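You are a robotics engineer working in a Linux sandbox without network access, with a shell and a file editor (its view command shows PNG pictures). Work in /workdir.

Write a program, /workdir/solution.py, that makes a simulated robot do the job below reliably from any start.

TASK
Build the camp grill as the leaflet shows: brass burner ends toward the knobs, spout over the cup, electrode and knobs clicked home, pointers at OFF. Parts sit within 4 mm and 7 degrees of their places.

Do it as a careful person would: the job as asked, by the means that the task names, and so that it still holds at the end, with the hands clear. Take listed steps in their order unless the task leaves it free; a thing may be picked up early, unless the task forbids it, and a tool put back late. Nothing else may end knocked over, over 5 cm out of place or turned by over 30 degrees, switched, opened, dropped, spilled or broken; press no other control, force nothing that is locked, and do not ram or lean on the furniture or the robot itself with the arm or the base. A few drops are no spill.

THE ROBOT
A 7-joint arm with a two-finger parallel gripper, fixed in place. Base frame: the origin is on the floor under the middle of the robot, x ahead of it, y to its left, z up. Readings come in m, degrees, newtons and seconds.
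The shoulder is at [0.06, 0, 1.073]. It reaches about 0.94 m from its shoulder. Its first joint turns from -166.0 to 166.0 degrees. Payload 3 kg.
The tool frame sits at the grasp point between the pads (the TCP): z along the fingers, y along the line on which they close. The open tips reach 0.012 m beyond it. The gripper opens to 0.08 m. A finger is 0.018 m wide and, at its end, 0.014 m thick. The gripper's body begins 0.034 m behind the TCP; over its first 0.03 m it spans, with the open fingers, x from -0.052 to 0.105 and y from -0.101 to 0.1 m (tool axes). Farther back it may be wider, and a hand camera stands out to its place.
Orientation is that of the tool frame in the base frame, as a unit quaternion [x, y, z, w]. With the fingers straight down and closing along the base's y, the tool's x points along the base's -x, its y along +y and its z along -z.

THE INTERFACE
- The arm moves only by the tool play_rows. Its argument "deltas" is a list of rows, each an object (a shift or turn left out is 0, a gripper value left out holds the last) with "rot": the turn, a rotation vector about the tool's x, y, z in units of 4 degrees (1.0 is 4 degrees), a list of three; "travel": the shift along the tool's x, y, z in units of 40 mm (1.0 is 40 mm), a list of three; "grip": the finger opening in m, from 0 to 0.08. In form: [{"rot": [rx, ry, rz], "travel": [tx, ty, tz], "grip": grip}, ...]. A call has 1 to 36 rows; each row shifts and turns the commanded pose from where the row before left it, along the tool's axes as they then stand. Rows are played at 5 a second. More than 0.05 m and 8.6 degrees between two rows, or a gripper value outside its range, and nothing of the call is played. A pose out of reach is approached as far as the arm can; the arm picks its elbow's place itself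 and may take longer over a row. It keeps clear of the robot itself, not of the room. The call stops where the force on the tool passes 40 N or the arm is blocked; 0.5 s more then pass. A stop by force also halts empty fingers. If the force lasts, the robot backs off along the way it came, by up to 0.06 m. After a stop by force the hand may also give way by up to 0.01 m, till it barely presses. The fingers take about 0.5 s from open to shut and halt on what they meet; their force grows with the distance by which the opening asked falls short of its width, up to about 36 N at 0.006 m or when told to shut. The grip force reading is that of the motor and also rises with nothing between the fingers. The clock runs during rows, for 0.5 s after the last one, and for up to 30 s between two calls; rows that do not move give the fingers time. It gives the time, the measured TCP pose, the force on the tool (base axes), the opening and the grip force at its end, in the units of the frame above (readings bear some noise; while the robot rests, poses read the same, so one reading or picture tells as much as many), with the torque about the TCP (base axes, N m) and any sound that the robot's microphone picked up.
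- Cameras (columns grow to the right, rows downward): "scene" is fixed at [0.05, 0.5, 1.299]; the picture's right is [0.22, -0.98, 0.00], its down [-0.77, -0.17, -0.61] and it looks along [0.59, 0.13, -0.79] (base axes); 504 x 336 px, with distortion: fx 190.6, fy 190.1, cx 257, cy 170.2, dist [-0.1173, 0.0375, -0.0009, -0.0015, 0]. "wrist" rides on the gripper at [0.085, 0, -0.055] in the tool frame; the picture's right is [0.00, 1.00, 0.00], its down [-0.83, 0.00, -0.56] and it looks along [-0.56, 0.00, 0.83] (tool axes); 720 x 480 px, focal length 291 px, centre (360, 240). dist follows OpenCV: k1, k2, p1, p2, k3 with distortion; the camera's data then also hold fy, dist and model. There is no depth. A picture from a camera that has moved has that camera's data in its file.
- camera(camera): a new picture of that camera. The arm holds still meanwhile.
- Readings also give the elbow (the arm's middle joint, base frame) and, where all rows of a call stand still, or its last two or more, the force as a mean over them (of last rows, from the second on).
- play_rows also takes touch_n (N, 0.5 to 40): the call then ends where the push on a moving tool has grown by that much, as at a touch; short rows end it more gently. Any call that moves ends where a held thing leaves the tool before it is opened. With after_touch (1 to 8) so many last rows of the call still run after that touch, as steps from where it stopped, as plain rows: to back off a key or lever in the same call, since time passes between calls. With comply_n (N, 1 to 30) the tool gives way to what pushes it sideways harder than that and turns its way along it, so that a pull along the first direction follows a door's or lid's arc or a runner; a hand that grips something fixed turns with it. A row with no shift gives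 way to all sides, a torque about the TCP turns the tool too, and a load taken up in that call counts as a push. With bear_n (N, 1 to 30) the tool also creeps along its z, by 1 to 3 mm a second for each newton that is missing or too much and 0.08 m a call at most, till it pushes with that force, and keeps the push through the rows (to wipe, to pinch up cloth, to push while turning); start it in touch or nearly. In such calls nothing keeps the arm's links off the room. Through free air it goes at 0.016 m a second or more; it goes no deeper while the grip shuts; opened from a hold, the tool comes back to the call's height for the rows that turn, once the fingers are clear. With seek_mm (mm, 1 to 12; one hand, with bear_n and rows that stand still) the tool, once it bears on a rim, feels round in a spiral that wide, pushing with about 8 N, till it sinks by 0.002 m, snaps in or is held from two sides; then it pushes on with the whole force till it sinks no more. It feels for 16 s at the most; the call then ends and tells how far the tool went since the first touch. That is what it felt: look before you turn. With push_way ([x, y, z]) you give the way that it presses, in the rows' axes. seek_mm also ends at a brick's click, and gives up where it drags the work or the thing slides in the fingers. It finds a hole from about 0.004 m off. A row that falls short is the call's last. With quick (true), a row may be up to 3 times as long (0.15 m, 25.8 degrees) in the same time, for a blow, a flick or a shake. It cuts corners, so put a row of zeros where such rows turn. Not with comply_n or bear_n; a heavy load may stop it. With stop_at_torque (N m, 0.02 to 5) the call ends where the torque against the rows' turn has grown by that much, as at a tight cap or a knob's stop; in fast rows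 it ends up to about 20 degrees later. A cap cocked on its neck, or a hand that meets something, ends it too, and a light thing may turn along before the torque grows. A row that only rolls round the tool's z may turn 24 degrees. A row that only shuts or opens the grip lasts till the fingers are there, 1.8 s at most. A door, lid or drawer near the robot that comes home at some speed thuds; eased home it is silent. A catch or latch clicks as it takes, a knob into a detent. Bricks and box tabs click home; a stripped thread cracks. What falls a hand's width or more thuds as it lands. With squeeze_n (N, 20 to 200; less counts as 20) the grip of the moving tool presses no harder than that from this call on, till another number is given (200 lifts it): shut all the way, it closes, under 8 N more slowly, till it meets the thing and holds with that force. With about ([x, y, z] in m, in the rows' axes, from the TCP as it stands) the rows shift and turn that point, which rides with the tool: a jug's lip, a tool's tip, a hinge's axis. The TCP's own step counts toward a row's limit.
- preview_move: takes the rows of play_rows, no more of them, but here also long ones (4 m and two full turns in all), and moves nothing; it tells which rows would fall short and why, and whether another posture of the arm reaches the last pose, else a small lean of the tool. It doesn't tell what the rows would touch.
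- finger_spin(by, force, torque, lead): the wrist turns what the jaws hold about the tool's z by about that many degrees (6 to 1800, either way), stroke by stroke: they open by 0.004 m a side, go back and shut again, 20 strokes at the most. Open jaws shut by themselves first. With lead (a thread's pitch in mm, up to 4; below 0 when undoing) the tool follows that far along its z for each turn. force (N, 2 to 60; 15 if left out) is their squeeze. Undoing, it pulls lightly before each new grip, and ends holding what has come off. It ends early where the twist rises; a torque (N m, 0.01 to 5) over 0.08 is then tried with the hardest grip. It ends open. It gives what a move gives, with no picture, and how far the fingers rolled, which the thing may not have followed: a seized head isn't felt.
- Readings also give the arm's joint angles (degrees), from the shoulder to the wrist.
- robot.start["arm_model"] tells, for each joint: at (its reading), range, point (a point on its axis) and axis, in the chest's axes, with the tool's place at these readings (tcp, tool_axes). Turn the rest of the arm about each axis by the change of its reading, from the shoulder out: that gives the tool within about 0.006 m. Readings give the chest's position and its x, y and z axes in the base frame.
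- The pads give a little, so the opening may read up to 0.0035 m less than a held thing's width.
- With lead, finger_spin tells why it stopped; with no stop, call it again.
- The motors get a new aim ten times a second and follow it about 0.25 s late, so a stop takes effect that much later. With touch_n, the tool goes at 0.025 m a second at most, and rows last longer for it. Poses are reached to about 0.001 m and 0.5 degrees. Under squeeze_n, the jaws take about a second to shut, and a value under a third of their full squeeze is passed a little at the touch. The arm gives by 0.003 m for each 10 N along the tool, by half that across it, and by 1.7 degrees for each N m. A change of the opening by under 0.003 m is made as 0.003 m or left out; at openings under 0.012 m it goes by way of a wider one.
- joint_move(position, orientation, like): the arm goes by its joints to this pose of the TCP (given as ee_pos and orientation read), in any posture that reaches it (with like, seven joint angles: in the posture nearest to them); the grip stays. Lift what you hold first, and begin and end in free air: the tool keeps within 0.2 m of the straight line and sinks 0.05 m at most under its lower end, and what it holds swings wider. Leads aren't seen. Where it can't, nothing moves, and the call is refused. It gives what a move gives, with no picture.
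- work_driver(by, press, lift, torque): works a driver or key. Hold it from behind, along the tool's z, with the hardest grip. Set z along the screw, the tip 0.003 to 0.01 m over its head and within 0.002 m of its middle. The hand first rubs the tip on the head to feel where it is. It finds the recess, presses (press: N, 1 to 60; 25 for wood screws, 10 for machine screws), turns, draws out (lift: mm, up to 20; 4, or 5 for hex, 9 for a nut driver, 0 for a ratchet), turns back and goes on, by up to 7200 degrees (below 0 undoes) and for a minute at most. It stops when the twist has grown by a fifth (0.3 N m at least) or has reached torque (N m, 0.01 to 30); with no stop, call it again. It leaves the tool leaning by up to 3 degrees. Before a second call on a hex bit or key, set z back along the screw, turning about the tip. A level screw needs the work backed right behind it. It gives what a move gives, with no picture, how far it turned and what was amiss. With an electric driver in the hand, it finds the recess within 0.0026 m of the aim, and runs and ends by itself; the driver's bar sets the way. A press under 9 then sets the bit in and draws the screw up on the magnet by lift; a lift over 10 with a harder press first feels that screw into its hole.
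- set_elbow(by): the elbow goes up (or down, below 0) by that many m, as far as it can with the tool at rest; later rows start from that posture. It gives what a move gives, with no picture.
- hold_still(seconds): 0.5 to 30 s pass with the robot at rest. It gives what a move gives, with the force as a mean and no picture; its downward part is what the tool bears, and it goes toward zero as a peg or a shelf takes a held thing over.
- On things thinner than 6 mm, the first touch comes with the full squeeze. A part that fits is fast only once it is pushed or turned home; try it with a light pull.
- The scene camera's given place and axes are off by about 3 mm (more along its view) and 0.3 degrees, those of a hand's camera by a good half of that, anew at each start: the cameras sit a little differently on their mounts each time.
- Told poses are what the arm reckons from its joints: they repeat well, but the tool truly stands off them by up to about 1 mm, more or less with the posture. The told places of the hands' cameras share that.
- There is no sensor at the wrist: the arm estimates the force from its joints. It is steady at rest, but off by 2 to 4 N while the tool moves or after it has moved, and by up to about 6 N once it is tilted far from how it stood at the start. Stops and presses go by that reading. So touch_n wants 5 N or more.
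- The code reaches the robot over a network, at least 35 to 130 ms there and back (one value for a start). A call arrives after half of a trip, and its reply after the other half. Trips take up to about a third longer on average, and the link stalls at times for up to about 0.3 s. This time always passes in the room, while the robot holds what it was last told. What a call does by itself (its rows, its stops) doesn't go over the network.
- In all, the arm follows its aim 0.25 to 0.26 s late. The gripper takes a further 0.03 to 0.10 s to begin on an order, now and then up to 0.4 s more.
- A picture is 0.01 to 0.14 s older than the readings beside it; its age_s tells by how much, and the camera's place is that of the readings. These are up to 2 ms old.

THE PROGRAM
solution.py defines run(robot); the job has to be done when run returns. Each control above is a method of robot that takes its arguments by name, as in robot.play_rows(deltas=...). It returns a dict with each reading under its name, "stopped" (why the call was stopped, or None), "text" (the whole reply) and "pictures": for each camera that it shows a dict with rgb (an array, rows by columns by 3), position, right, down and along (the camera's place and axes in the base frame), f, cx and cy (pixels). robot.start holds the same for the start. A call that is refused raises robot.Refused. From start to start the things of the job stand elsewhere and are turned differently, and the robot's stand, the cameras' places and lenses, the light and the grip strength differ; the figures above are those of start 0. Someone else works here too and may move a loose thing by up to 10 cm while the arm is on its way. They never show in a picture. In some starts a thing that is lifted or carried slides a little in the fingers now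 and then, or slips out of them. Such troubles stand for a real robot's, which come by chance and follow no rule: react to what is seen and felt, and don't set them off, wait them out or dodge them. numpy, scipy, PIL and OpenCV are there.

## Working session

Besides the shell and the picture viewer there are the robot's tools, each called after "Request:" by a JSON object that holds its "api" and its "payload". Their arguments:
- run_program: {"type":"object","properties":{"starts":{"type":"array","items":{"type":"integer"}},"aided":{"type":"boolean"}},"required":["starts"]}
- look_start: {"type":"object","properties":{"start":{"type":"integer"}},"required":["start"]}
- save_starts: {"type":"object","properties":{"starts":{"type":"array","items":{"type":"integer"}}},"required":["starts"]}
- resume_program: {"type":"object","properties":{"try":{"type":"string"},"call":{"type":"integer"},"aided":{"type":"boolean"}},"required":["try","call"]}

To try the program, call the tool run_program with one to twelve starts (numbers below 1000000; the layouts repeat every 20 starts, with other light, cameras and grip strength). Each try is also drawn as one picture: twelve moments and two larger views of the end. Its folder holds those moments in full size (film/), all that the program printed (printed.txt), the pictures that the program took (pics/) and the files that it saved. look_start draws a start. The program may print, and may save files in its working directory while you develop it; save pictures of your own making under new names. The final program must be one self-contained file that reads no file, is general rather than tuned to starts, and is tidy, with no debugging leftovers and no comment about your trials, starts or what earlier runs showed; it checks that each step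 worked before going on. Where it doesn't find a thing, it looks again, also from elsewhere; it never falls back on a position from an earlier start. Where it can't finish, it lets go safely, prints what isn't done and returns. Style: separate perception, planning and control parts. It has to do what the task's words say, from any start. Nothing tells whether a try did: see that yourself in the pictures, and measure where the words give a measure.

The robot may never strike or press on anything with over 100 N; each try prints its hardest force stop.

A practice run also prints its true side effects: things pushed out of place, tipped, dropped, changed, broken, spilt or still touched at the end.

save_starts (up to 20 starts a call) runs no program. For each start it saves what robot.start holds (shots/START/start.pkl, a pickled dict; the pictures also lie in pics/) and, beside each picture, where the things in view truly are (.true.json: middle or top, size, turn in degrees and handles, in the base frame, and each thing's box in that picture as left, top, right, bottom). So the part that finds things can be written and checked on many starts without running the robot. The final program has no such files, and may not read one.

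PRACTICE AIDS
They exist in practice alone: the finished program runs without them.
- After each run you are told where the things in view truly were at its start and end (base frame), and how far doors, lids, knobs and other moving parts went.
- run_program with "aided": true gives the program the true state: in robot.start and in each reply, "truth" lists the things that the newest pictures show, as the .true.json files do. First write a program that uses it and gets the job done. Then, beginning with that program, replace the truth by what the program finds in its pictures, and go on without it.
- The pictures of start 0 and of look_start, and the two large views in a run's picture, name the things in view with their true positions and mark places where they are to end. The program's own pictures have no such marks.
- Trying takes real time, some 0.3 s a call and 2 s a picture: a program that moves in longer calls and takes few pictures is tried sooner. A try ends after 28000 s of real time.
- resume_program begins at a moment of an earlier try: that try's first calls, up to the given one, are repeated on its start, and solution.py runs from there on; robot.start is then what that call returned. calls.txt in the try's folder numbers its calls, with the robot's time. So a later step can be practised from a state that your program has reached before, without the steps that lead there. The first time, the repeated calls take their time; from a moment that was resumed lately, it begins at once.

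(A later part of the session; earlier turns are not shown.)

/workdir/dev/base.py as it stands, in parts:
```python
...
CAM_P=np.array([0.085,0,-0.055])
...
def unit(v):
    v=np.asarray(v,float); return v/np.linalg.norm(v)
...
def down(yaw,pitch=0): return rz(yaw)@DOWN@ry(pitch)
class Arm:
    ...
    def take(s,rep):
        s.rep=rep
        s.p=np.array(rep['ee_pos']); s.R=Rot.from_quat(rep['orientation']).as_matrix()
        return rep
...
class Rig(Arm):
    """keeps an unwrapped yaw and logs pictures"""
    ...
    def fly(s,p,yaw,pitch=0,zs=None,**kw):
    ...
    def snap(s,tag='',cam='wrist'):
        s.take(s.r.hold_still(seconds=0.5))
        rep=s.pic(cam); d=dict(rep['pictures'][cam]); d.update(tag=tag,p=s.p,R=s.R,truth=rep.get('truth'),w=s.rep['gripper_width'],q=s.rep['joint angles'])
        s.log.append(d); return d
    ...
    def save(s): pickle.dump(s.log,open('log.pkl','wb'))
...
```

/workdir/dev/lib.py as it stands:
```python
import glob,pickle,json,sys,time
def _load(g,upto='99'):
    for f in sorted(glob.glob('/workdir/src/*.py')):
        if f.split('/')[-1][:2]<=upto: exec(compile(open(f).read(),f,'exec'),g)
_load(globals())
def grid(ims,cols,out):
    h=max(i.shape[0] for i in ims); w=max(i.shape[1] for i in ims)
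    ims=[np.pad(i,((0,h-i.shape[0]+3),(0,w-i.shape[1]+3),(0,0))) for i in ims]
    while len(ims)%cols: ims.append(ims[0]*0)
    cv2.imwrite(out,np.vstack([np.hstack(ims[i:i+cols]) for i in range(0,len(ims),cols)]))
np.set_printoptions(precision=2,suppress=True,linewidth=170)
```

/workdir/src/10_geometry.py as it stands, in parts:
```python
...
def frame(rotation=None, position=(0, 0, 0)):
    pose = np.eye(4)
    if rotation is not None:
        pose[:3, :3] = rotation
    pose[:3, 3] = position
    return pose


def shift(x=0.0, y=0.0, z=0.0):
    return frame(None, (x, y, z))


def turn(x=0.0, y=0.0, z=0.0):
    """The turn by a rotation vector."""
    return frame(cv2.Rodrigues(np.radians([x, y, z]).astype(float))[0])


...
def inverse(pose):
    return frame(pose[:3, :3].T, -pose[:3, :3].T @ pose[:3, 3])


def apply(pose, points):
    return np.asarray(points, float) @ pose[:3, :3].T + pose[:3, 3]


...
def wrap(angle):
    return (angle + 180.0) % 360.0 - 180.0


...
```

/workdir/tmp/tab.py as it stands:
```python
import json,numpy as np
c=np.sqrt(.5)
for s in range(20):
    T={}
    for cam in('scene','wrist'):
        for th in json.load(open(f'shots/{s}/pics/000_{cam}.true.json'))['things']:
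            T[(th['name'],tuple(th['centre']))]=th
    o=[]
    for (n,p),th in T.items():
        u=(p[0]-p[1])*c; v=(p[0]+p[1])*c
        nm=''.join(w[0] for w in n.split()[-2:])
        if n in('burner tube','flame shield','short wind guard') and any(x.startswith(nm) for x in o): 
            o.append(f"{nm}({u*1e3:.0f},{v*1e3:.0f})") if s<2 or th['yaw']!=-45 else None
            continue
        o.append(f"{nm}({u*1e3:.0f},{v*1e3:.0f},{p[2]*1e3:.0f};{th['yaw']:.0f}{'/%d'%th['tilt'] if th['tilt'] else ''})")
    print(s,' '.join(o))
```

View /workdir/tmp/a.png

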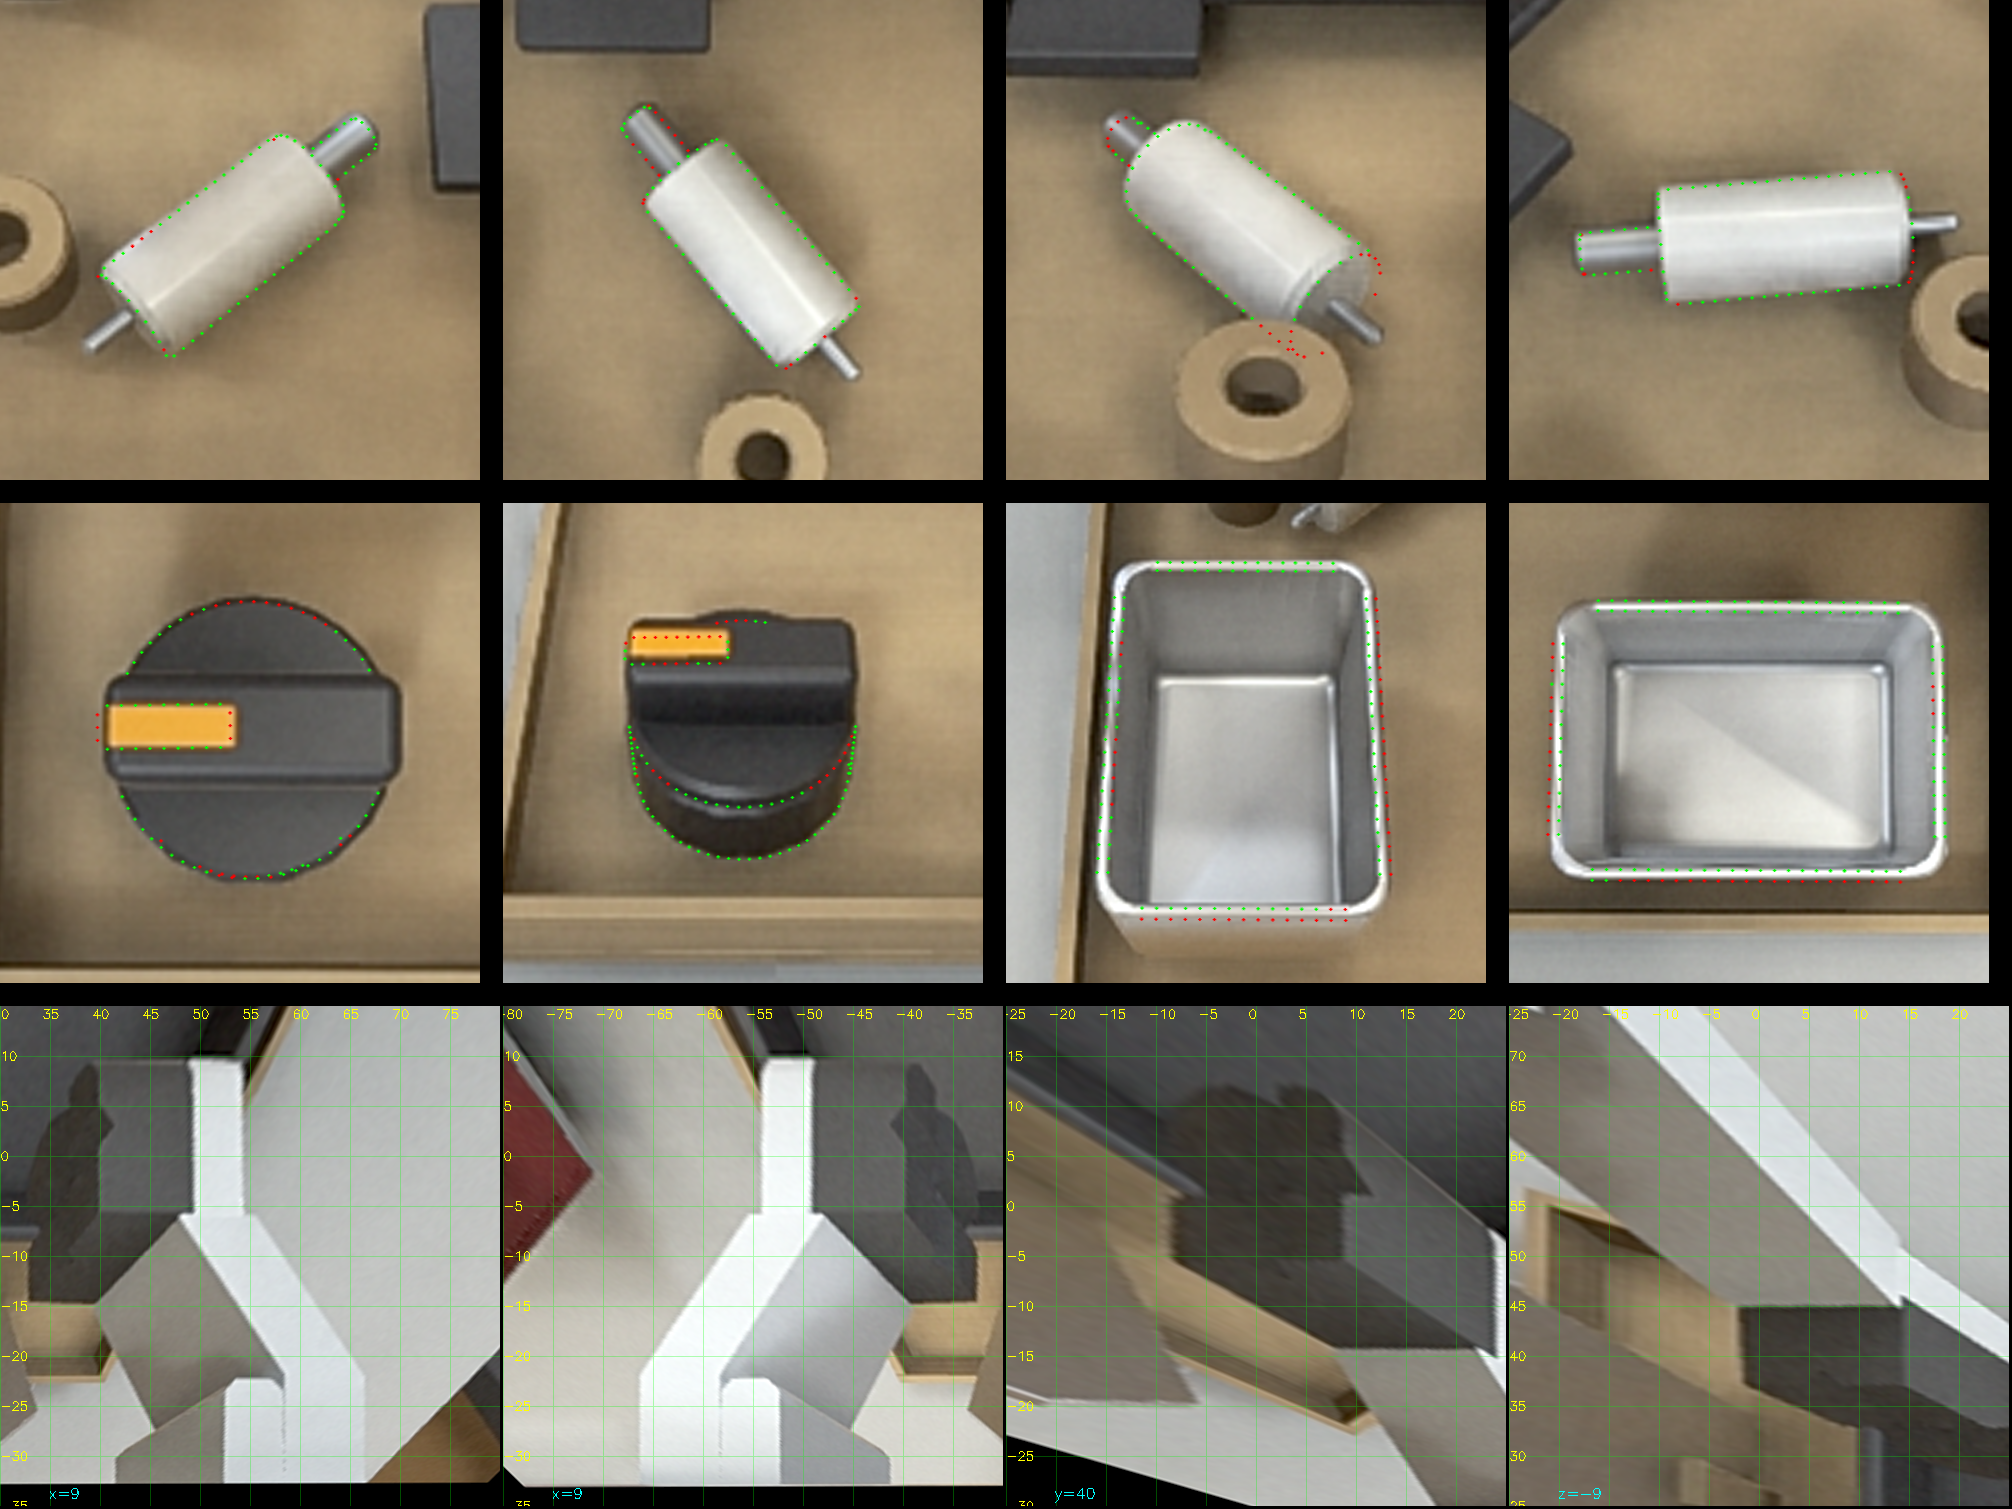

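```bash
cd /workdir && cat > dev/e3.py <<'E'
def run(robot):
    a=Rig(robot)
    sc=robot.start['pictures']['scene']; c=np.array(sc['position']); al=np.array(sc['along']); print(c,al)
    h=unit([al[0],al[1],0]); P=c+0.27*h+[0,0,-0.10]; print(P)
    az=np.degrees(np.arctan2(h[1],h[0]))
    for yaw in (az-180,az-90,az):
        rep=robot.joint_move(position=list(P),orientation=list(Rot.from_matrix(down(yaw)).as_quat()),like=[-30,-10,0,120,0,70,-30-yaw])
        a.take(rep); print(rep['text'].split('chest')[0]); a.snap('hand','scene')
    rep=robot.joint_move(position=[.45,.3,.95],orientation=list(Rot.from_matrix(down(45)).as_quat()),like=[30,0,0,120,0,60,-15]); a.take(rep); print(rep['text'].split('chest')[0])
    def show(t):
        d=a.snap(); print(t,a.rep['time'],a.rep['ee_pos'],np.round(d['position']-d['R']@CAM_P,4),np.round(d['right'],4),a.rep['contact_force'],a.rep['ft_torque'])
    show('0')
    for k in range(2):
        robot.play_rows(deltas=[{}]); show('zero')
    for k in range(4):
        robot.play_rows(deltas=[{'travel':[.3/40,0,0]}]); show('x+.3')
    for k in range(2):
        robot.play_rows(deltas=[{'travel':[0,1/40,0]}]); show('y+1')
    for k in range(2):
        robot.play_rows(deltas=[{'travel':[0,0,1/40]},{},{}]); show('z+1')
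    for k in range(2):
        robot.play_rows(deltas=[{'rot':[0,0,.3/4]}]); show('rz.3')
    for g in (0.04,0.02,0.012,0.0):
        rep=robot.play_rows(deltas=[{'grip':g}]); print(g,rep['gripper_width'],rep['grip_force'],rep['time']); a.snap(f'g{g}')
    print(robot.preview_move(deltas=[{'travel':[-20,0,0]}]))
    print([x for x in dir(robot) if not x.startswith('_')])
    a.save()
E
cat dev/base.py dev/e3.py > solution.py
```

```text
(no output)
```

Request:
{"api": "run_program", "payload": {"starts": [7]}}

```text
start 7: the program crashed; ended at 0 s after 1 calls; force stops 0; side effects: none; picture: runs/005_start7/film.png
truly, at the start (base frame, m): camp grill firebox middle [0.556, 0.34, 0.781], turned -46.0 degrees; burner tube middle [0.692, 0.027, 0.752], turned -45.0 degrees; flame shield middle [0.771, 0.106, 0.753], turned -45.0 degrees; burner tube middle [0.728, 0.063, 0.752], turned -45.0 degrees; flame shield middle [0.82, 0.156, 0.753], turned -45.0 degrees; long wind guard middle [0.429, 0.677, 0.778], turned -45.0 degrees; short wind guard middle [0.871, 0.235, 0.778], turned -45.0 degrees; short wind guard middle [0.873, 0.18, 0.778], turned -45.0 degrees; small grease cup middle [0.295, 0.419, 0.762], turned -45.0 degrees; small cooking plate middle [0.337, 0.584, 0.759], turned -45.0 degrees; camp grill knob middle [0.168, 0.559, 0.758], turned 82.0 degrees; camp grill knob middle [0.211, 0.518, 0.758], turned 48.0 degrees; white spark electrode middle [0.246, 0.489, 0.75], turned -122.0 degrees
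truly, at the end (base frame, m): camp grill firebox middle [0.556, 0.34, 0.781], turned -46.0 degrees; burner tube middle [0.692, 0.027, 0.752], turned -45.0 degrees; flame shield middle [0.771, 0.106, 0.753], turned -45.0 degrees; burner tube middle [0.728, 0.063, 0.752], turned -45.0 degrees; flame shield middle [0.82, 0.156, 0.753], turned -45.0 degrees; long wind guard middle [0.429, 0.677, 0.778], turned -45.0 degrees; short wind guard middle [0.871, 0.235, 0.778], turned -45.0 degrees; short wind guard middle [0.873, 0.18, 0.778], turned -45.0 degrees; small grease cup middle [0.295, 0.419, 0.762], turned -45.0 degrees; small cooking plate middle [0.337, 0.584, 0.759], turned -45.0 degrees; camp grill knob middle [0.168, 0.559, 0.758], turned 82.0 degrees; camp grill knob middle [0.211, 0.518, 0.758], turned 48.0 degrees; white spark electrode middle [0.246, 0.489, 0.75], turned -122.0 degrees
[ 0.22   -0.5     1.2984] [-0.1515  0.7861 -0.5992]
[ 0.16890488 -0.23487873  1.1984    ]
Traceback (most recent call last):
  File "solution.py", line 89, in run
    rep=robot.joint_move(position=list(P),orientation=list(Rot.from_matrix(down(yaw)).as_quat()),like=[-30,-10,0,120,0,70,-30-yaw])
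Refused: it found no way there; nothing moved
```

```bash
cd /workdir && python3 - <<'E'
import pickle,numpy as np
for s in (0,2,8,10,14,19):
    d=pickle.load(open(f'shots/{s}/start.pkl','rb'))['pictures']['scene']; print(s,d['position'],d['along'],d['f'])
E
python3 - <<'E'
s=open('/workdir/dev/e3.py').read()
s=s.replace("P=c+0.27*h+[0,0,-0.10]","P=c+0.25*h+[0,0,-0.20]").replace("(az-180,az-90,az)","(az,az+90,az+180)").replace("like=[-30,-10,0,120,0,70,-30-yaw]","like=[40,-10,0,120,0,70,40-yaw]")
open('/workdir/dev/e3.py','w').write(s)
E
cat dev/base.py dev/e3.py > solution.py
```

```text
0 [0.05  0.5   1.299] [ 0.5935  0.1321 -0.7939] 190.6
2 [0.4    0.65   1.2984] [-0.2343 -0.3946 -0.8885] 233.7
8 [0.05   0.65   1.3036] [ 0.1844 -0.595  -0.7823] 194.1
10 [0.4    0.5    1.2985] [ 0.0026 -0.2122 -0.9772] 190.6
14 [0.4    0.65   1.2985] [-0.1728 -0.419  -0.8914] 197.1
19 [0.4    0.65   1.2985] [-0.0632 -0.4651 -0.883 ] 190.6
```

Request:
{"api": "run_program", "payload": {"starts": [8], "aided": true}}

```text
start 8: the program crashed; ended at 0 s after 1 calls; force stops 0; side effects: none; picture: runs/006_start8/film.png
truly, at the start (base frame, m): camp grill firebox middle [0.401, 0.265, 0.781], turned -140.0 degrees; burner tube middle [0.55, -0.044, 0.752], turned -45.0 degrees; flame shield middle [0.629, 0.035, 0.753], turned -45.0 degrees; burner tube middle [0.586, -0.008, 0.752], turned -45.0 degrees; flame shield middle [0.679, 0.085, 0.753], turned -45.0 degrees; long wind guard middle [0.288, 0.606, 0.778], turned -45.0 degrees; short wind guard middle [0.73, 0.164, 0.778], turned -45.0 degrees; short wind guard middle [0.732, 0.109, 0.778], turned -45.0 degrees; small grease cup middle [0.154, 0.349, 0.762], turned -45.0 degrees; small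 cooking plate middle [0.195, 0.513, 0.759], turned -45.0 degrees; camp grill knob middle [0.021, 0.481, 0.758], turned -45.0 degrees; camp grill knob middle [0.082, 0.438, 0.758], turned 137.0 degrees; white spark electrode middle [0.105, 0.397, 0.768], turned -45.0 degrees; burner tray middle [0.643, 0.049, 0.751], turned -45.0 degrees
truly, at the end (base frame, m): camp grill firebox middle [0.401, 0.265, 0.781], turned -140.0 degrees; burner tube middle [0.55, -0.044, 0.752], turned -45.0 degrees; flame shield middle [0.629, 0.035, 0.753], turned -45.0 degrees; burner tube middle [0.586, -0.008, 0.752], turned -45.0 degrees; flame shield middle [0.679, 0.085, 0.753], turned -45.0 degrees; long wind guard middle [0.288, 0.606, 0.778], turned -45.0 degrees; short wind guard middle [0.73, 0.164, 0.778], turned -45.0 degrees; short wind guard middle [0.732, 0.109, 0.778], turned -45.0 degrees; small grease cup middle [0.154, 0.349, 0.762], turned -45.0 degrees; small cooking plate middle [0.195, 0.513, 0.759], turned -45.0 degrees; camp grill knob middle [0.021, 0.481, 0.758], turned -45.0 degrees; camp grill knob middle [0.082, 0.438, 0.758], turned 137.0 degrees; white spark electrode middle [0.105, 0.397, 0.768], turned -45.0 degrees; burner tray middle [0.643, 0.049, 0.751], turned -45.0 degrees
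[0.05   0.65   1.3036] [ 0.1844 -0.595  -0.7823]
[0.12400639 0.41120499 1.1036    ]
Traceback (most recent call last):
  File "solution.py", line 89, in run
    rep=robot.joint_move(position=list(P),orientation=list(Rot.from_matrix(down(yaw)).as_quat()),like=[40,-10,0,120,0,70,40-yaw])
Refused: it found no way there; nothing moved
```

Request:
{"api": "save_starts", "payload": {"starts": [20,22,24,27,29,37,40,42,44,47,49,57]}}

```text
shots/20: start.pkl, pics/000_scene.true.json, pics/000_wrist.true.json
shots/22: start.pkl, pics/000_scene.true.json, pics/000_wrist.true.json
shots/24: start.pkl, pics/000_scene.true.json, pics/000_wrist.true.json
shots/27: start.pkl, pics/000_scene.true.json, pics/000_wrist.true.json
shots/29: start.pkl, pics/000_scene.true.json, pics/000_wrist.true.json
shots/37: start.pkl, pics/000_scene.true.json, pics/000_wrist.true.json
shots/40: start.pkl, pics/000_scene.true.json, pics/000_wrist.true.json
shots/42: start.pkl, pics/000_scene.true.json, pics/000_wrist.true.json
shots/44: start.pkl, pics/000_scene.true.json, pics/000_wrist.true.json
shots/47: start.pkl, pics/000_scene.true.json, pics/000_wrist.true.json
shots/49: start.pkl, pics/000_scene.true.json, pics/000_wrist.true.json
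shots/57: start.pkl, pics/000_scene.true.json, pics/000_wrist.true.json
```

```bash
cd /workdir && sed -i 's/for s in range(20):/for s in (2,22,42,4,24,44,7,27,47,9,29,49,17,37,57):/' tmp/tab.py && python3 tmp/tab.py | cut -c1-250; cat > src/50_kinematics.py <<'E'
# ----------------------------------------------------------------------------
# Planning: the arm's kinematics
# ----------------------------------------------------------------------------

def tool_down(heading, pitch=0.0):
    """Fingers down with the camera looking toward heading; pitch leans the fingers that way."""
    return turn(z=heading) @ turn(y=180 - pitch)


class Kinematics:
    """The arm as seven turning axes; works on many postures at once."""

    def __init__(self, model, chest):
        self.zero = np.array(model["at"], float)
        self.low, self.high = np.array(model["range"], float).T
        self.axes = unit(model["axis"])
        self.anchors = 1000 * (np.array(model["point"]) + chest)
        rotation = Rotation.from_matrix(np.array(model["tool_axes"]).T).as_matrix()
        self.home = frame(rotation, 1000 * (np.array(model["tcp"]) + chest))
        self.cross = np.cross(np.eye(3)[None], self.axes[:, None])

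    def forward(self, joints):
        """Tool poses, and a point on each joint's axis with its direction."""
        angles = np.radians(np.atleast_2d(joints) - self.zero)
        rotation = np.tile(np.eye(3), (len(angles), 1, 1))
        position = np.zeros((len(angles), 3))
        anchors, axes = [], []
        for k in range(7):
            anchors.append(rotation @ self.anchors[k] + position)
            axes.append(rotation @ self.axes[k])
            angle = angles[:, k, None, None]
            cross = self.cross[k]
            rotation = rotation @ (np.eye(3) + np.sin(angle) * cross + (1 - np.cos(angle)) * (cross @ cross))
            position = anchors[-1] - rotation @ self.anchors[k]
        poses = np.tile(np.eye(4), (len(angles), 1, 1))
        poses[:, :3, :3] = rotation @ self.home[:3, :3]
        poses[:, :3, 3] = rotation @ self.home[:3, 3] + position
        return poses, np.stack(anchors, 1), np.stack(axes, 1)

    def refine(self, targets, joints, steps=40, margin=3.0):
        """Joint angles for the targets near the given ones, and how far each falls short."""
        targets, joints = np.asarray(targets), np.array(joints, float)
        for step in range(steps + 1):
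            poses, anchors, axes = self.forward(joints)
            swing = Rotation.from_matrix(targets[:, :3, :3] @ poses[:, :3, :3].transpose(0, 2, 1)).as_rotvec()
            error = np.c_[(targets[:, :3, 3] - poses[:, :3, 3]) / 300, swing]
            if step == steps:
                return joints, 300 * np.linalg.norm(error, axis=1)
            jacobian = np.concatenate([np.cross(axes, poses[:, None, :3, 3] - anchors) / 300, axes], 2)
            room = np.minimum(joints - self.low, self.high - joints) - margin
            give = np.clip(room / 15, 0.05, 1.0)[:, :, None] * jacobian
            solver = give @ np.linalg.inv(jacobian.transpose(0, 2, 1) @ give + 1e-3 * np.eye(6))
            wish = np.zeros_like(joints)
            if step < steps - 10:
                wish[:, 2] = -0.3 * np.radians(joints[:, 2])
                wish += np.radians(np.clip(self.low + 25 - joints, 0, None) - np.clip(joints - self.high + 25, 0, None))
            change = wish + (solver @ (error - (wish[:, None] @ jacobian)[:, 0])[:, :, None])[:, :, 0]
            change /= np.maximum(1, np.abs(change).max(1, keepdims=True) / 0.35)
            joints = np.clip(joints + np.degrees(change), self.low + margin, self.high - margin)

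    def solve(self, targets):
        """Elbow-up postures for the targets, and how far each falls short."""
        targets = np.asarray(targets)
        offset = targets[:, :3, 3] - 200 * targets[:, :3, 2] - self.anchors[0]
        seeds = np.tile([0.0, 15, 0, 115, 0, 50, 0], (len(targets), 1))
        seeds[:, 0] = np.degrees(np.arctan2(offset[:, 1], offset[:, 0]))
        heading = np.degrees(np.arctan2(-targets[:, 0, 1], targets[:, 1, 1]))
        middle = (self.low[6] + self.high[6]) / 2
        seeds[:, 6] = np.clip(middle + wrap(seeds[:, 0] - heading - middle), self.low[6] + 5, self.high[6] - 5)
        return self.refine(targets, seeds)

    def strain(self, joints):
        """Zero for an easy posture; grows near the joints' ends and at full stretch."""
        room = np.minimum(joints - self.low, self.high - joints)
        cramped = (np.clip(1 - room / 20, 0, None) ** 2).sum(-1)
        stretched = np.clip((55 - joints[..., 3]) / 20, 0, None) ** 2
        return cramped + stretched + 0.3 * (joints[..., 2] / 60) ** 2
E
cat > tmp/k1.py <<'E'
import sys; sys.path.insert(0,'dev')
from tools import *
d=pickle.load(open('shots/16/start.pkl','rb')); K=Kinematics(d['arm_model'],d['chest position'])
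L=pickle.load(open('runs/004_start16/log.pkl','rb'))
P=K.forward([x['q'] for x in L])[0]
e=P[:,:3,3]-np.array([x['p'] for x in L])*1e3; print(e.mean(0),e.std(0),abs(e).max(0))
T=[shift(871,235,812)@tool_down(h,p) for h,p in((-45,0),(-45,20),(-45,30),(-45,40),(135,-30),(135,-40))]+[shift(124,411,1103)@tool_down(h) for h in(-73,17,107)]+[shift(400,300,837)@tool_down(h,90) for h in range(-180,180,45)]
t=time.time(); q,r=K.solve(T); print(time.time()-t)
for a,b,c in zip(q,r,K.strain(q)): print(a.round(),round(b,1),round(c,2))
E
python3 tmp/k1.py
```

```text
2 gf(47,467,781;-43) bt(371,358,752;-45) fs(370,470,753;-45) wg(-280,631,778;-44) gc(-189,356,762;-44) cp(-397,486,761;-46/1) gk(-375,353,758;-44) gk(-312,354,758;-44) se(-246,337,750;-147/90) pt(-279,489,751;-44) gl(74,813,873;-50)
22 gf(47,467,781;-43) bt(371,358,752;-45) fs(370,470,753;-45) wg(-280,631,778;-44) gc(-189,356,762;-44) cp(-397,486,761;-46/1) gk(-375,353,758;-44) gk(-312,354,758;-44) se(-246,337,750;-147/90) pt(-279,489,751;-44)
42 gf(47,467,781;-43) bt(371,358,752;-45) fs(370,470,753;-45) wg(-280,631,778;-44) gc(-189,356,762;-44) cp(-397,486,761;-46/1) gk(-375,353,758;-44) gk(-312,354,758;-44) se(-246,337,750;-147/90) bt(370,490,751;-45)
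4 gf(46,523,781;-45) bt(370,408,752;-45) fs(370,520,753;-45) wg(-275,682,778;-45) gc(-173,472,762;20) cp(-357,562,760;133/1) gk(-363,416,758;-28) gk(-311,404,758;-45) se(-272,409,750;-56/90) bt(370,540,751;-45)
24 gf(46,523,781;-45) bt(370,408,752;-45) fs(370,520,753;-45) wg(-275,682,778;-45) gc(-173,472,762;20) cp(-357,562,760;133/1) gk(-363,416,758;-28) gk(-310,405,758;-45) gl(26,856,873;-35) pt(-274,540,751;-45)
44 gf(46,523,781;-45) bt(370,408,752;-45) fs(370,520,753;-45) wg(-275,682,778;-45) gc(-173,472,762;20) cp(-357,562,760;133/1) gk(-363,416,758;-28) gk(-311,404,758;-45) se(-272,409,750;-56/90) bt(370,540,751;-45)
7 gf(153,634,781;-46) bt(470,508,752;-45) fs(470,620,753;-45) wg(-175,782,778;-45) gc(-88,505,762;-45) cp(-175,651,759;-45) gk(-276,514,758;82) gk(-217,515,758;48) se(-172,520,750;-122/90)
27 gf(153,634,781;-46) bt(470,508,752;-45) fs(470,620,753;-45) wg(-175,782,778;-45) gc(-88,505,762;-45) cp(-175,651,759;-45) gk(-276,514,758;82) gk(-217,515,758;48) se(-172,520,750;-122/90) pt(-175,640,751;-45)
47 gf(153,634,781;-46) bt(470,508,752;-45) fs(470,620,753;-45) wg(-175,782,778;-45) gc(-88,505,762;-45) cp(-175,651,759;-45) gk(-276,514,758;82) gk(-217,515,758;48) se(-172,520,750;-122/90)
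9 gf(57,496,781;47) bt(370,408,752;-45) fs(370,520,753;-45) wg(-275,682,778;-44) gc(-182,407,762;-44) cp(-344,549,760;146/1) gk(-369,403,758;-44) gk(-305,404,758;-44) se(-260,395,750;15/90) pt(-272,540,751;-44)
29 gf(57,496,781;47) bt(370,408,752;-45) fs(370,520,753;-45) wg(-275,682,778;-44) gc(-182,407,762;-44) cp(-344,549,760;146/1) gk(-369,403,758;-44) gk(-305,404,758;-44) se(-260,395,750;15/90)
49 gf(57,496,781;47) bt(370,408,752;-45) fs(370,520,753;-45) wg(-275,682,778;-44) gc(-182,407,762;-44) cp(-344,549,760;146/1) gk(-369,403,758;-44) gk(-305,404,758;-44) se(-260,395,750;15/90) gl(54,861,873;-48) pt(-272,540,751;-44) bt(370,540,751;-45)
17 gf(-8,486,781;-45) bt(320,358,752;-45) fs(320,470,753;-45) wg(-325,632,778;-45) gc(-238,355,762;-45) cp(-325,501,759;-45) gk(-438,363,758;100) gk(-350,368,758;-24) se(-305,355,768;-45) gl(18,799,873;-43) pt(-325,490,751;-45) bt(320,490,751;-45)
37 gf(-9,486,781;-45) bt(320,358,752;-45) fs(320,470,753;-45) wg(-325,632,778;-45) gc(-238,355,762;-45) cp(-325,501,759;-45) gk(-438,362,758;100) gk(-350,368,758;-24) se(-305,355,768;-45) gl(18,799,873;-43) bt(320,490,751;-45)
57 gf(-8,486,781;-45) bt(320,358,752;-45) fs(320,470,753;-45) wg(-325,632,778;-45) gc(-238,355,762;-45) cp(-325,501,759;-45) gk(-438,363,758;100) gk(-350,368,758;-24) se(-305,355,768;-45) bt(320,490,751;-45)
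[-0.2  -0.02 -0.08] [0.37 0.31 0.29] [1.12 0.66 0.62]
0.012400627136230469
[16. 75. -0. 35.  0. 69. 61.] 38.4 0.95
[ 23.  83. -12.  26.  -7.  63.  70.] 9.0 2.22
[ 22.  83.  -5.  26. -26.  61.  78.] 0.6 2.11
[ 22.  76.  -1.  40. -45.  56.  91.] 0.0 0.58
[  23.   83.   -5.   26.  -26.   61. -102.] 0.6 2.11
[ 22.  76.  -1.  40. -45.  56. -89.] 0.0 0.58
[ 109.  -27.  -25.  139.  -12.   67. -195.] 0.0 0.16
[ 81. -24.  -0. 139.   0.  65.  64.] 0.0 0.0
[ 81. -24.   0. 139.   0.  65. -26.] 0.0 0.0
[  26.   57.    0.   85.   32.  123. -161.] 0.0 0.0
[  43.   66.   -0.   67.   -3.  137. -182.] 0.0 0.0
[  46.   57.   16.   89.  -44.  126. -193.] 0.0 0.07
[140.  89. -63. 128.   2.  57. 116.] 0.0 1.32
[ -18.   71.   56.  156. -161.  129.  116.] 146.1 1.71
[ -69.   96.   38.  158.  -44.  -30. -104.] 175.7 1.6
[  15.   31.    1.  144.  105.   88. -176.] 0.0 0.0
[  16.   42.    0.  117.   62.  100. -162.] 0.0 0.0
```

```bash
cd /workdir && cat > dev/e3.py <<'E'
def run(robot):
    a=Rig(robot)
    sc=robot.start['pictures']['scene']; c=np.array(sc['position']); al=np.array(sc['along']); print(c,al)
    h=unit([al[0],al[1],0]); P=c+0.25*h+[0,0,-0.20]; print(P)
    az=np.degrees(np.arctan2(h[1],h[0]))
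    for yaw in (az+90,az+180,az+270):
        a.fly(P,yaw); a.snap('hand','scene')
    a.fly(P+[0,0,.03],az+180,-45); a.snap('hand','scene')
    a.fly([.45,.3,.95],45)
    for p,y,like in (([.45,.3,.95],45,[30,0,0,120,0,60,-15]),([.1,.5,.9],135,[80,0,0,120,0,60,-55]),([.6,.0,.9],-45,[0,0,0,120,0,60,45]),([.45,.3,.88],200,[30,0,0,120,0,60,-170]),([.45,.3,.88],-45,[30,0,0,120,0,60,75])):
        try:
            rep=robot.joint_move(position=p,orientation=list(Rot.from_matrix(down(y)).as_quat()),like=like); a.take(rep); print(rep['time'],rep['ee_pos'],rep['joint angles'],rep['stopped'])
        except robot.Refused as e: print('refused',e)
    def show(t):
        d=a.snap(); print(t,a.rep['time'],a.rep['ee_pos'],np.round(d['position']-d['R']@CAM_P,4),np.round(d['right'],4),a.rep['contact_force'],a.rep['ft_torque'])
    show('0')
    for k in range(2):
        robot.play_rows(deltas=[{}]); show('zero')
    for k in range(4):
        robot.play_rows(deltas=[{'travel':[.3/40,0,0]}]); show('x+.3')
    for k in range(2):
        robot.play_rows(deltas=[{'travel':[0,1/40,0]}]); show('y+1')
    for k in range(2):
        robot.play_rows(deltas=[{'travel':[0,0,1/40]},{},{}]); show('z+1')
    for k in range(2):
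        robot.play_rows(deltas=[{'rot':[0,0,.3/4]}]); show('rz.3')
    for g in (0.04,0.02,0.012,0.0):
        rep=robot.play_rows(deltas=[{'grip':g}]); print(g,rep['gripper_width'],rep['grip_force'],rep['time']); a.snap(f'g{g}')
    a.save()
    print(robot.preview_move(deltas=[{'travel':[-20,0,0]}]))
E
cat dev/base.py dev/e3.py > solution.py
```

```text
(no output)
```

Request:
{"api": "run_program", "payload": {"starts": [8], "aided": true}}

```text
start 8: the program ran to its end; ended at 74 s after 69 calls; force stops 0; side effects: none; picture: runs/008_start8/film.png
truly, at the start (base frame, m): camp grill firebox middle [0.401, 0.265, 0.781], turned -140.0 degrees; burner tube middle [0.55, -0.044, 0.752], turned -45.0 degrees; flame shield middle [0.629, 0.035, 0.753], turned -45.0 degrees; burner tube middle [0.586, -0.008, 0.752], turned -45.0 degrees; flame shield middle [0.679, 0.085, 0.753], turned -45.0 degrees; long wind guard middle [0.288, 0.606, 0.778], turned -45.0 degrees; short wind guard middle [0.73, 0.164, 0.778], turned -45.0 degrees; short wind guard middle [0.732, 0.109, 0.778], turned -45.0 degrees; small grease cup middle [0.154, 0.349, 0.762], turned -45.0 degrees; small cooking plate middle [0.195, 0.513, 0.759], turned -45.0 degrees; camp grill knob middle [0.021, 0.481, 0.758], turned -45.0 degrees; camp grill knob middle [0.082, 0.438, 0.758], turned 137.0 degrees; white spark electrode middle [0.105, 0.397, 0.768], turned -45.0 degrees; burner tray middle [0.643, 0.049, 0.751], turned -45.0 degrees
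truly, at the end (base frame, m): camp grill firebox middle [0.422, 0.345, 0.781], turned -140.0 degrees; burner tube middle [0.55, -0.044, 0.752], turned -45.0 degrees; flame shield middle [0.629, 0.035, 0.753], turned -45.0 degrees; burner tube middle [0.586, -0.008, 0.752], turned -45.0 degrees; flame shield middle [0.679, 0.085, 0.753], turned -45.0 degrees; long wind guard middle [0.288, 0.606, 0.778], turned -45.0 degrees; short wind guard middle [0.73, 0.164, 0.778], turned -45.0 degrees; small grease cup middle [0.154, 0.349, 0.762], turned -45.0 degrees; small cooking plate middle [0.195, 0.513, 0.759], turned -45.0 degrees; camp grill knob middle [0.021, 0.481, 0.758], turned -45.0 degrees; camp grill knob middle [0.082, 0.438, 0.758], turned 137.0 degrees; white spark electrode middle [0.105, 0.397, 0.768], turned -45.0 degrees; camp grill leaflet middle [0.619, 0.518, 0.873], turned -54.0 degrees; burner tray middle [0.643, 0.049, 0.751], turned -45.0 degrees; camp grill plate tray middle [0.187, 0.506, 0.751], turned -45.0 degrees
'row 1 (row 1: the arm is stretched; short by 0.216 m and 0.0 degrees; no clear posture reaches the last pose from here)', 'truth': [{'name': 'camp grill firebox', 'centre': [0.422, 0.345, 0.781], 'size': [0.326, 0.248, 0.082], 'yaw': -140.0, 'tilt': 0, 'foot_top_z': [0.74, 0.822]}, {'name': 'burner tube', 'centre': [0.55, -0.044, 0.752], 'size': [0.2, 0.02, 0.016], 'yaw': -45.0, 'tilt': 0, 'foot_top_z': [0.744, 0.76]}, {'name': 'flame shield', 'centre': [0.629, 0.035, 0.753], 'size': [0.231, 0.04, 0.019], 'yaw': -45.0, 'tilt': 0, 'foot_top_z': [0.744, 0.763]}, {'name': 'burner tube', 'centre': [0.586, -0.008, 0.752], 'size': [0.2, 0.02, 0.016], 'yaw': -45.0, 'tilt': 0, 'foot_top_z': [0.744, 0.76]}, {'name': 'flame shield', 'centre':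 [0.679, 0.085, 0.753], 'size': [0.231, 0.04, 0.019], 'yaw': -45.0, 'tilt': 0, 'foot_top_z': [0.744, 0.763]}, {'name': 'long wind guard', 'centre': [0.288, 0.606, 0.778], 'size': [0.19, 0.003, 0.068], 'yaw': -45.0, 'tilt': 0, 'foot_top_z': [0.744, 0.812]}, {'name': 'short wind guard', 'centre': [0.73, 0.164, 0.778], 'size': [0.13, 0.003, 0.068], 'yaw': -45.0, 'tilt': 0, 'foot_top_z': [0.744, 0.812]}, {'name': 'short wind guard', 'centre': [0.732, 0.109, 0.778], 'size': [0.13, 0.003, 0.068], 'yaw': -45.0, 'tilt': 0, 'foot_top_z': [0.744, 0.812]}, {'name': 'small grease cup', 'centre': [0.154, 0.349, 0.762], 'size': [0.056, 0.04, 0.036], 'yaw': -45.0, 'tilt': 0, 'foot_top_z': [0.744, 0.78]}, {'name': 'small cooking plate', 'centre': [0.195, 0.513, 0.759], 'size': [0.236, 0.192, 0.03], 'yaw': -45.0, 'tilt': 0, 'foot_top_z': [0.744, 0.774]}, {'name': 'camp grill knob', 'centre': [0.021, 0.481, 0.758], 'size': [0.034, 0.033, 0.028], 'yaw': -45.0, 'tilt': 0, 'foot_top_z': [0.744, 0.772]}, {'name': 'camp grill knob', 'centre': [0.082, 0.438, 0.758], 'size': [0.034, 0.033, 0.028], 'yaw': 137.0, 'tilt': 0, 'foot_top_z': [0.744, 0.772]}, {'name': 'white spark electrode', 'centre': [0.105, 0.397, 0.768], 'size': [0.013, 0.013, 0.044], 'yaw': -45.0, 'tilt': 0, 'foot_top_z': [0.746, 0.79]}, {'name': 'camp grill leaflet', 'centre': [0.619, 0.518, 0.873], 'size': [0.42, 0.193, 0.265], 'yaw': -54.0, 'tilt': 0, 'foot_top_z': [0.74, 1.005]}, {'name': 'burner tray', 'centre': [0.643, 0.049, 0.751], 'size': [0.26, 0.33, 0.022], 'yaw': -45.0, 'tilt': 0, 'foot_top_z': [0.74, 0.762]}, {'name': 'camp grill plate tray', 'centre': [0.187, 0.506, 0.751], 'size': [0.27, 0.33, 0.022], 'yaw': -45.0, 'tilt': 0, 'foot_top_z': [0.74, 0.762]}], 'pictures': {}}
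```

```bash
cd /workdir && cut -c1-190 runs/008_start8/printed.txt | head -40; python3 - <<'E'
import pickle,cv2,numpy as np,sys
sys.path.insert(0,'dev')
from lib import *
L=pickle.load(open('runs/008_start8/log.pkl','rb'))
ims=[]
for d in L[:4]:
    tool=frame(d['R'],d['p']*1e3)
    cam=frame(np.array([d['right'],d['down'],d['along']]).T,np.array(d['position'])*1e3)
    K=np.array([[d['f'],0,d['cx']],[0,d['fy'],d['cy']],[0,0,1]])
    im=cv2.resize(d['rgb'][...,::-1],None,fx=3,fy=3,interpolation=cv2.INTER_CUBIC)
    def pr(P):
        return cv2.projectPoints(apply(inverse(cam)@tool,P),np.zeros(3),np.zeros(3),K,np.array(d['dist']))[0][:,0]*3
    def box(xs,ys,zs,col):
        C=np.array([(x,y,z) for x in xs for y in ys for z in zs],float)
        for i in range(8):
            for j in range(i):
                if bin(i^j).count('1')==1: cv2.polylines(im,[pr(np.linspace(C[i],C[j],8)).astype(np.int32)],False,col,1)
    box((-25,25),(-101,101),(-34,-100),(0,255,0)); box((65,105),(-21,21),(-34,-80),(0,255,255)); box((-52,-25),(-10,10),(-34,-64),(255,0,255))
    c=pr(np.array([[0,0,-60.]]))[0].astype(int); im=np.pad(im,((400,400),(400,400),(0,0)))
    ims.append(im[c[1]+50:c[1]+750,c[0]:c[0]+800])
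grid(ims,2,'tmp/a.png')
E
```

```text
[0.05   0.65   1.3036] [ 0.1844 -0.595  -0.7823]
[0.12400639 0.41120499 1.1036    ]
go err [-0.3  1.  -0.1] [-0.31 -0.28 -0.08] q [44.6, -29.0, 32.6, 138.1, 15.9, 68.0, 50.5] F [0.0, -1.2, -1.1] w 0.08 t 2.6
go err [-0.3  0.5 -0. ] [0.04 0.25 0.03] q [60.9, -25.8, 18.2, 138.8, 8.8, 66.1, -33.5] F [0.4, -0.2, -0.3] w 0.08 t 7.0
go err [ 0.4 -0.2  0.1] [ 0.26 -0.19  0.03] q [76.7, -24.7, 4.0, 139.1, 1.7, 65.2, -117.5] F [-1.1, -0.6, -0.5] w 0.08 t 11.2
go err [ 0.6 -0.1 -0. ] [ 0.17 -0.02  0.1 ] q [72.9, -42.4, 5.8, 160.1, 52.1, 30.7, -67.2] F [0.9, -0.9, 1.4] w 0.08 t 16.1
go err [-1.2  0.8  0.4] [-0.11 -0.04 -0.08] q [20.7, 0.6, 17.1, 137.5, -0.5, 41.9, -6.8] F [-0.1, -1.2, -0.1] w 0.08 t 21.0
23.0 [0.4502, 0.3001, 0.9506] [20.6, 0.7, 17.0, 137.4, -0.5, 42.0, -7.0] None
25.5 [0.1, 0.5002, 0.9003] [80.0, 8.1, 5.3, 136.8, -1.5, 35.2, -48.5] None
28.3 [0.6004, -0.0003, 0.8998] [20.9, 14.4, -20.8, 128.9, 8.4, 38.1, 39.1] None
33.7 [0.4506, 0.2996, 0.8794] [13.2, 10.4, 23.6, 138.9, -8.4, 31.8, -156.3] None
40.0 [0.4502, 0.2996, 0.8798] [53.2, 9.8, -15.3, 139.1, 5.3, 31.6, 78.5] None
0 41.1 [0.4502, 0.2997, 0.8798] [0.4488 0.3004 0.8804] [ 7.043e-01  7.099e-01 -6.000e-04] [-0.8, -0.8, -0.3] [0.15, 0.08, 0.21]
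zero 43.1 [0.4502, 0.2997, 0.8798] [0.4488 0.3004 0.8804] [ 7.044e-01  7.099e-01 -6.000e-04] [-0.7, -0.9, -0.3] [0.16, 0.09, 0.21]
zero 45.0 [0.4502, 0.2997, 0.8798] [0.4488 0.3004 0.8804] [ 7.043e-01  7.099e-01 -6.000e-04] [-0.6, -0.8, -0.4] [0.15, 0.1, 0.21]
x+.3 47.0 [0.4502, 0.2996, 0.8798] [0.4488 0.3004 0.8804] [ 7.044e-01  7.098e-01 -6.000e-04] [-0.7, -0.8, -0.3] [0.14, 0.09, 0.2]
x+.3 49.0 [0.4502, 0.2997, 0.8798] [0.4488 0.3004 0.8804] [ 7.043e-01  7.099e-01 -6.000e-04] [-0.7, -0.7, -0.4] [0.14, 0.09, 0.21]
x+.3 51.0 [0.4501, 0.301, 0.8797] [0.4485 0.3013 0.8804] [ 7.044e-01  7.098e-01 -5.000e-04] [-0.5, -1.5, 0.0] [0.23, 0.07, 0.26]
x+.3 52.9 [0.4501, 0.301, 0.8797] [0.4485 0.3012 0.8804] [ 7.044e-01  7.098e-01 -5.000e-04] [-0.4, -1.5, 0.0] [0.24, 0.07, 0.27]
y+1 54.9 [0.4496, 0.3018, 0.88] [0.4485 0.3021 0.8803] [ 7.045e-01  7.097e-01 -7.000e-04] [0.4, -0.6, 0.1] [0.17, 0.02, 0.27]
y+1 56.9 [0.4504, 0.3019, 0.8802] [0.4494 0.3024 0.8803] [ 7.044e-01  7.098e-01 -6.000e-04] [0.5, -0.8, -0.5] [0.16, 0.07, 0.2]
z+1 59.2 [0.4505, 0.3021, 0.879] [0.4494 0.3025 0.8793] [ 7.045e-01  7.097e-01 -5.000e-04] [0.1, -0.5, -1.7] [0.12, 0.11, 0.29]
z+1 61.6 [0.4505, 0.3022, 0.878] [0.4493 0.3027 0.8784] [ 7.045e-01  7.097e-01 -6.000e-04] [-0.7, -0.6, -0.3] [0.01, 0.04, 0.25]
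rz.3 63.6 [0.4505, 0.3022, 0.878] [0.4492 0.3024 0.8785] [ 0.7108  0.7034 -0.0009] [-0.9, -0.3, -0.4] [0.11, -0.03, 0.27]
rz.3 65.6 [0.4505, 0.3022, 0.878] [0.4492 0.3024 0.8785] [ 0.7108  0.7034 -0.0009] [-0.9, -0.3, -0.5] [0.11, -0.04, 0.28]
0.04 0.04 0.1 66.7
0.02 0.0201 0.1 68.8
0.012 0.0121 0.1 71.0
0.0 0.0 30.2 73.1
{'stopped': None, 'text': 'would fall short: row 1 (row 1: the arm is stretched; short by 0.216 m and 0.0 degrees; no clear posture reaches the last pose from here)', 'would fall short': 'ro
```

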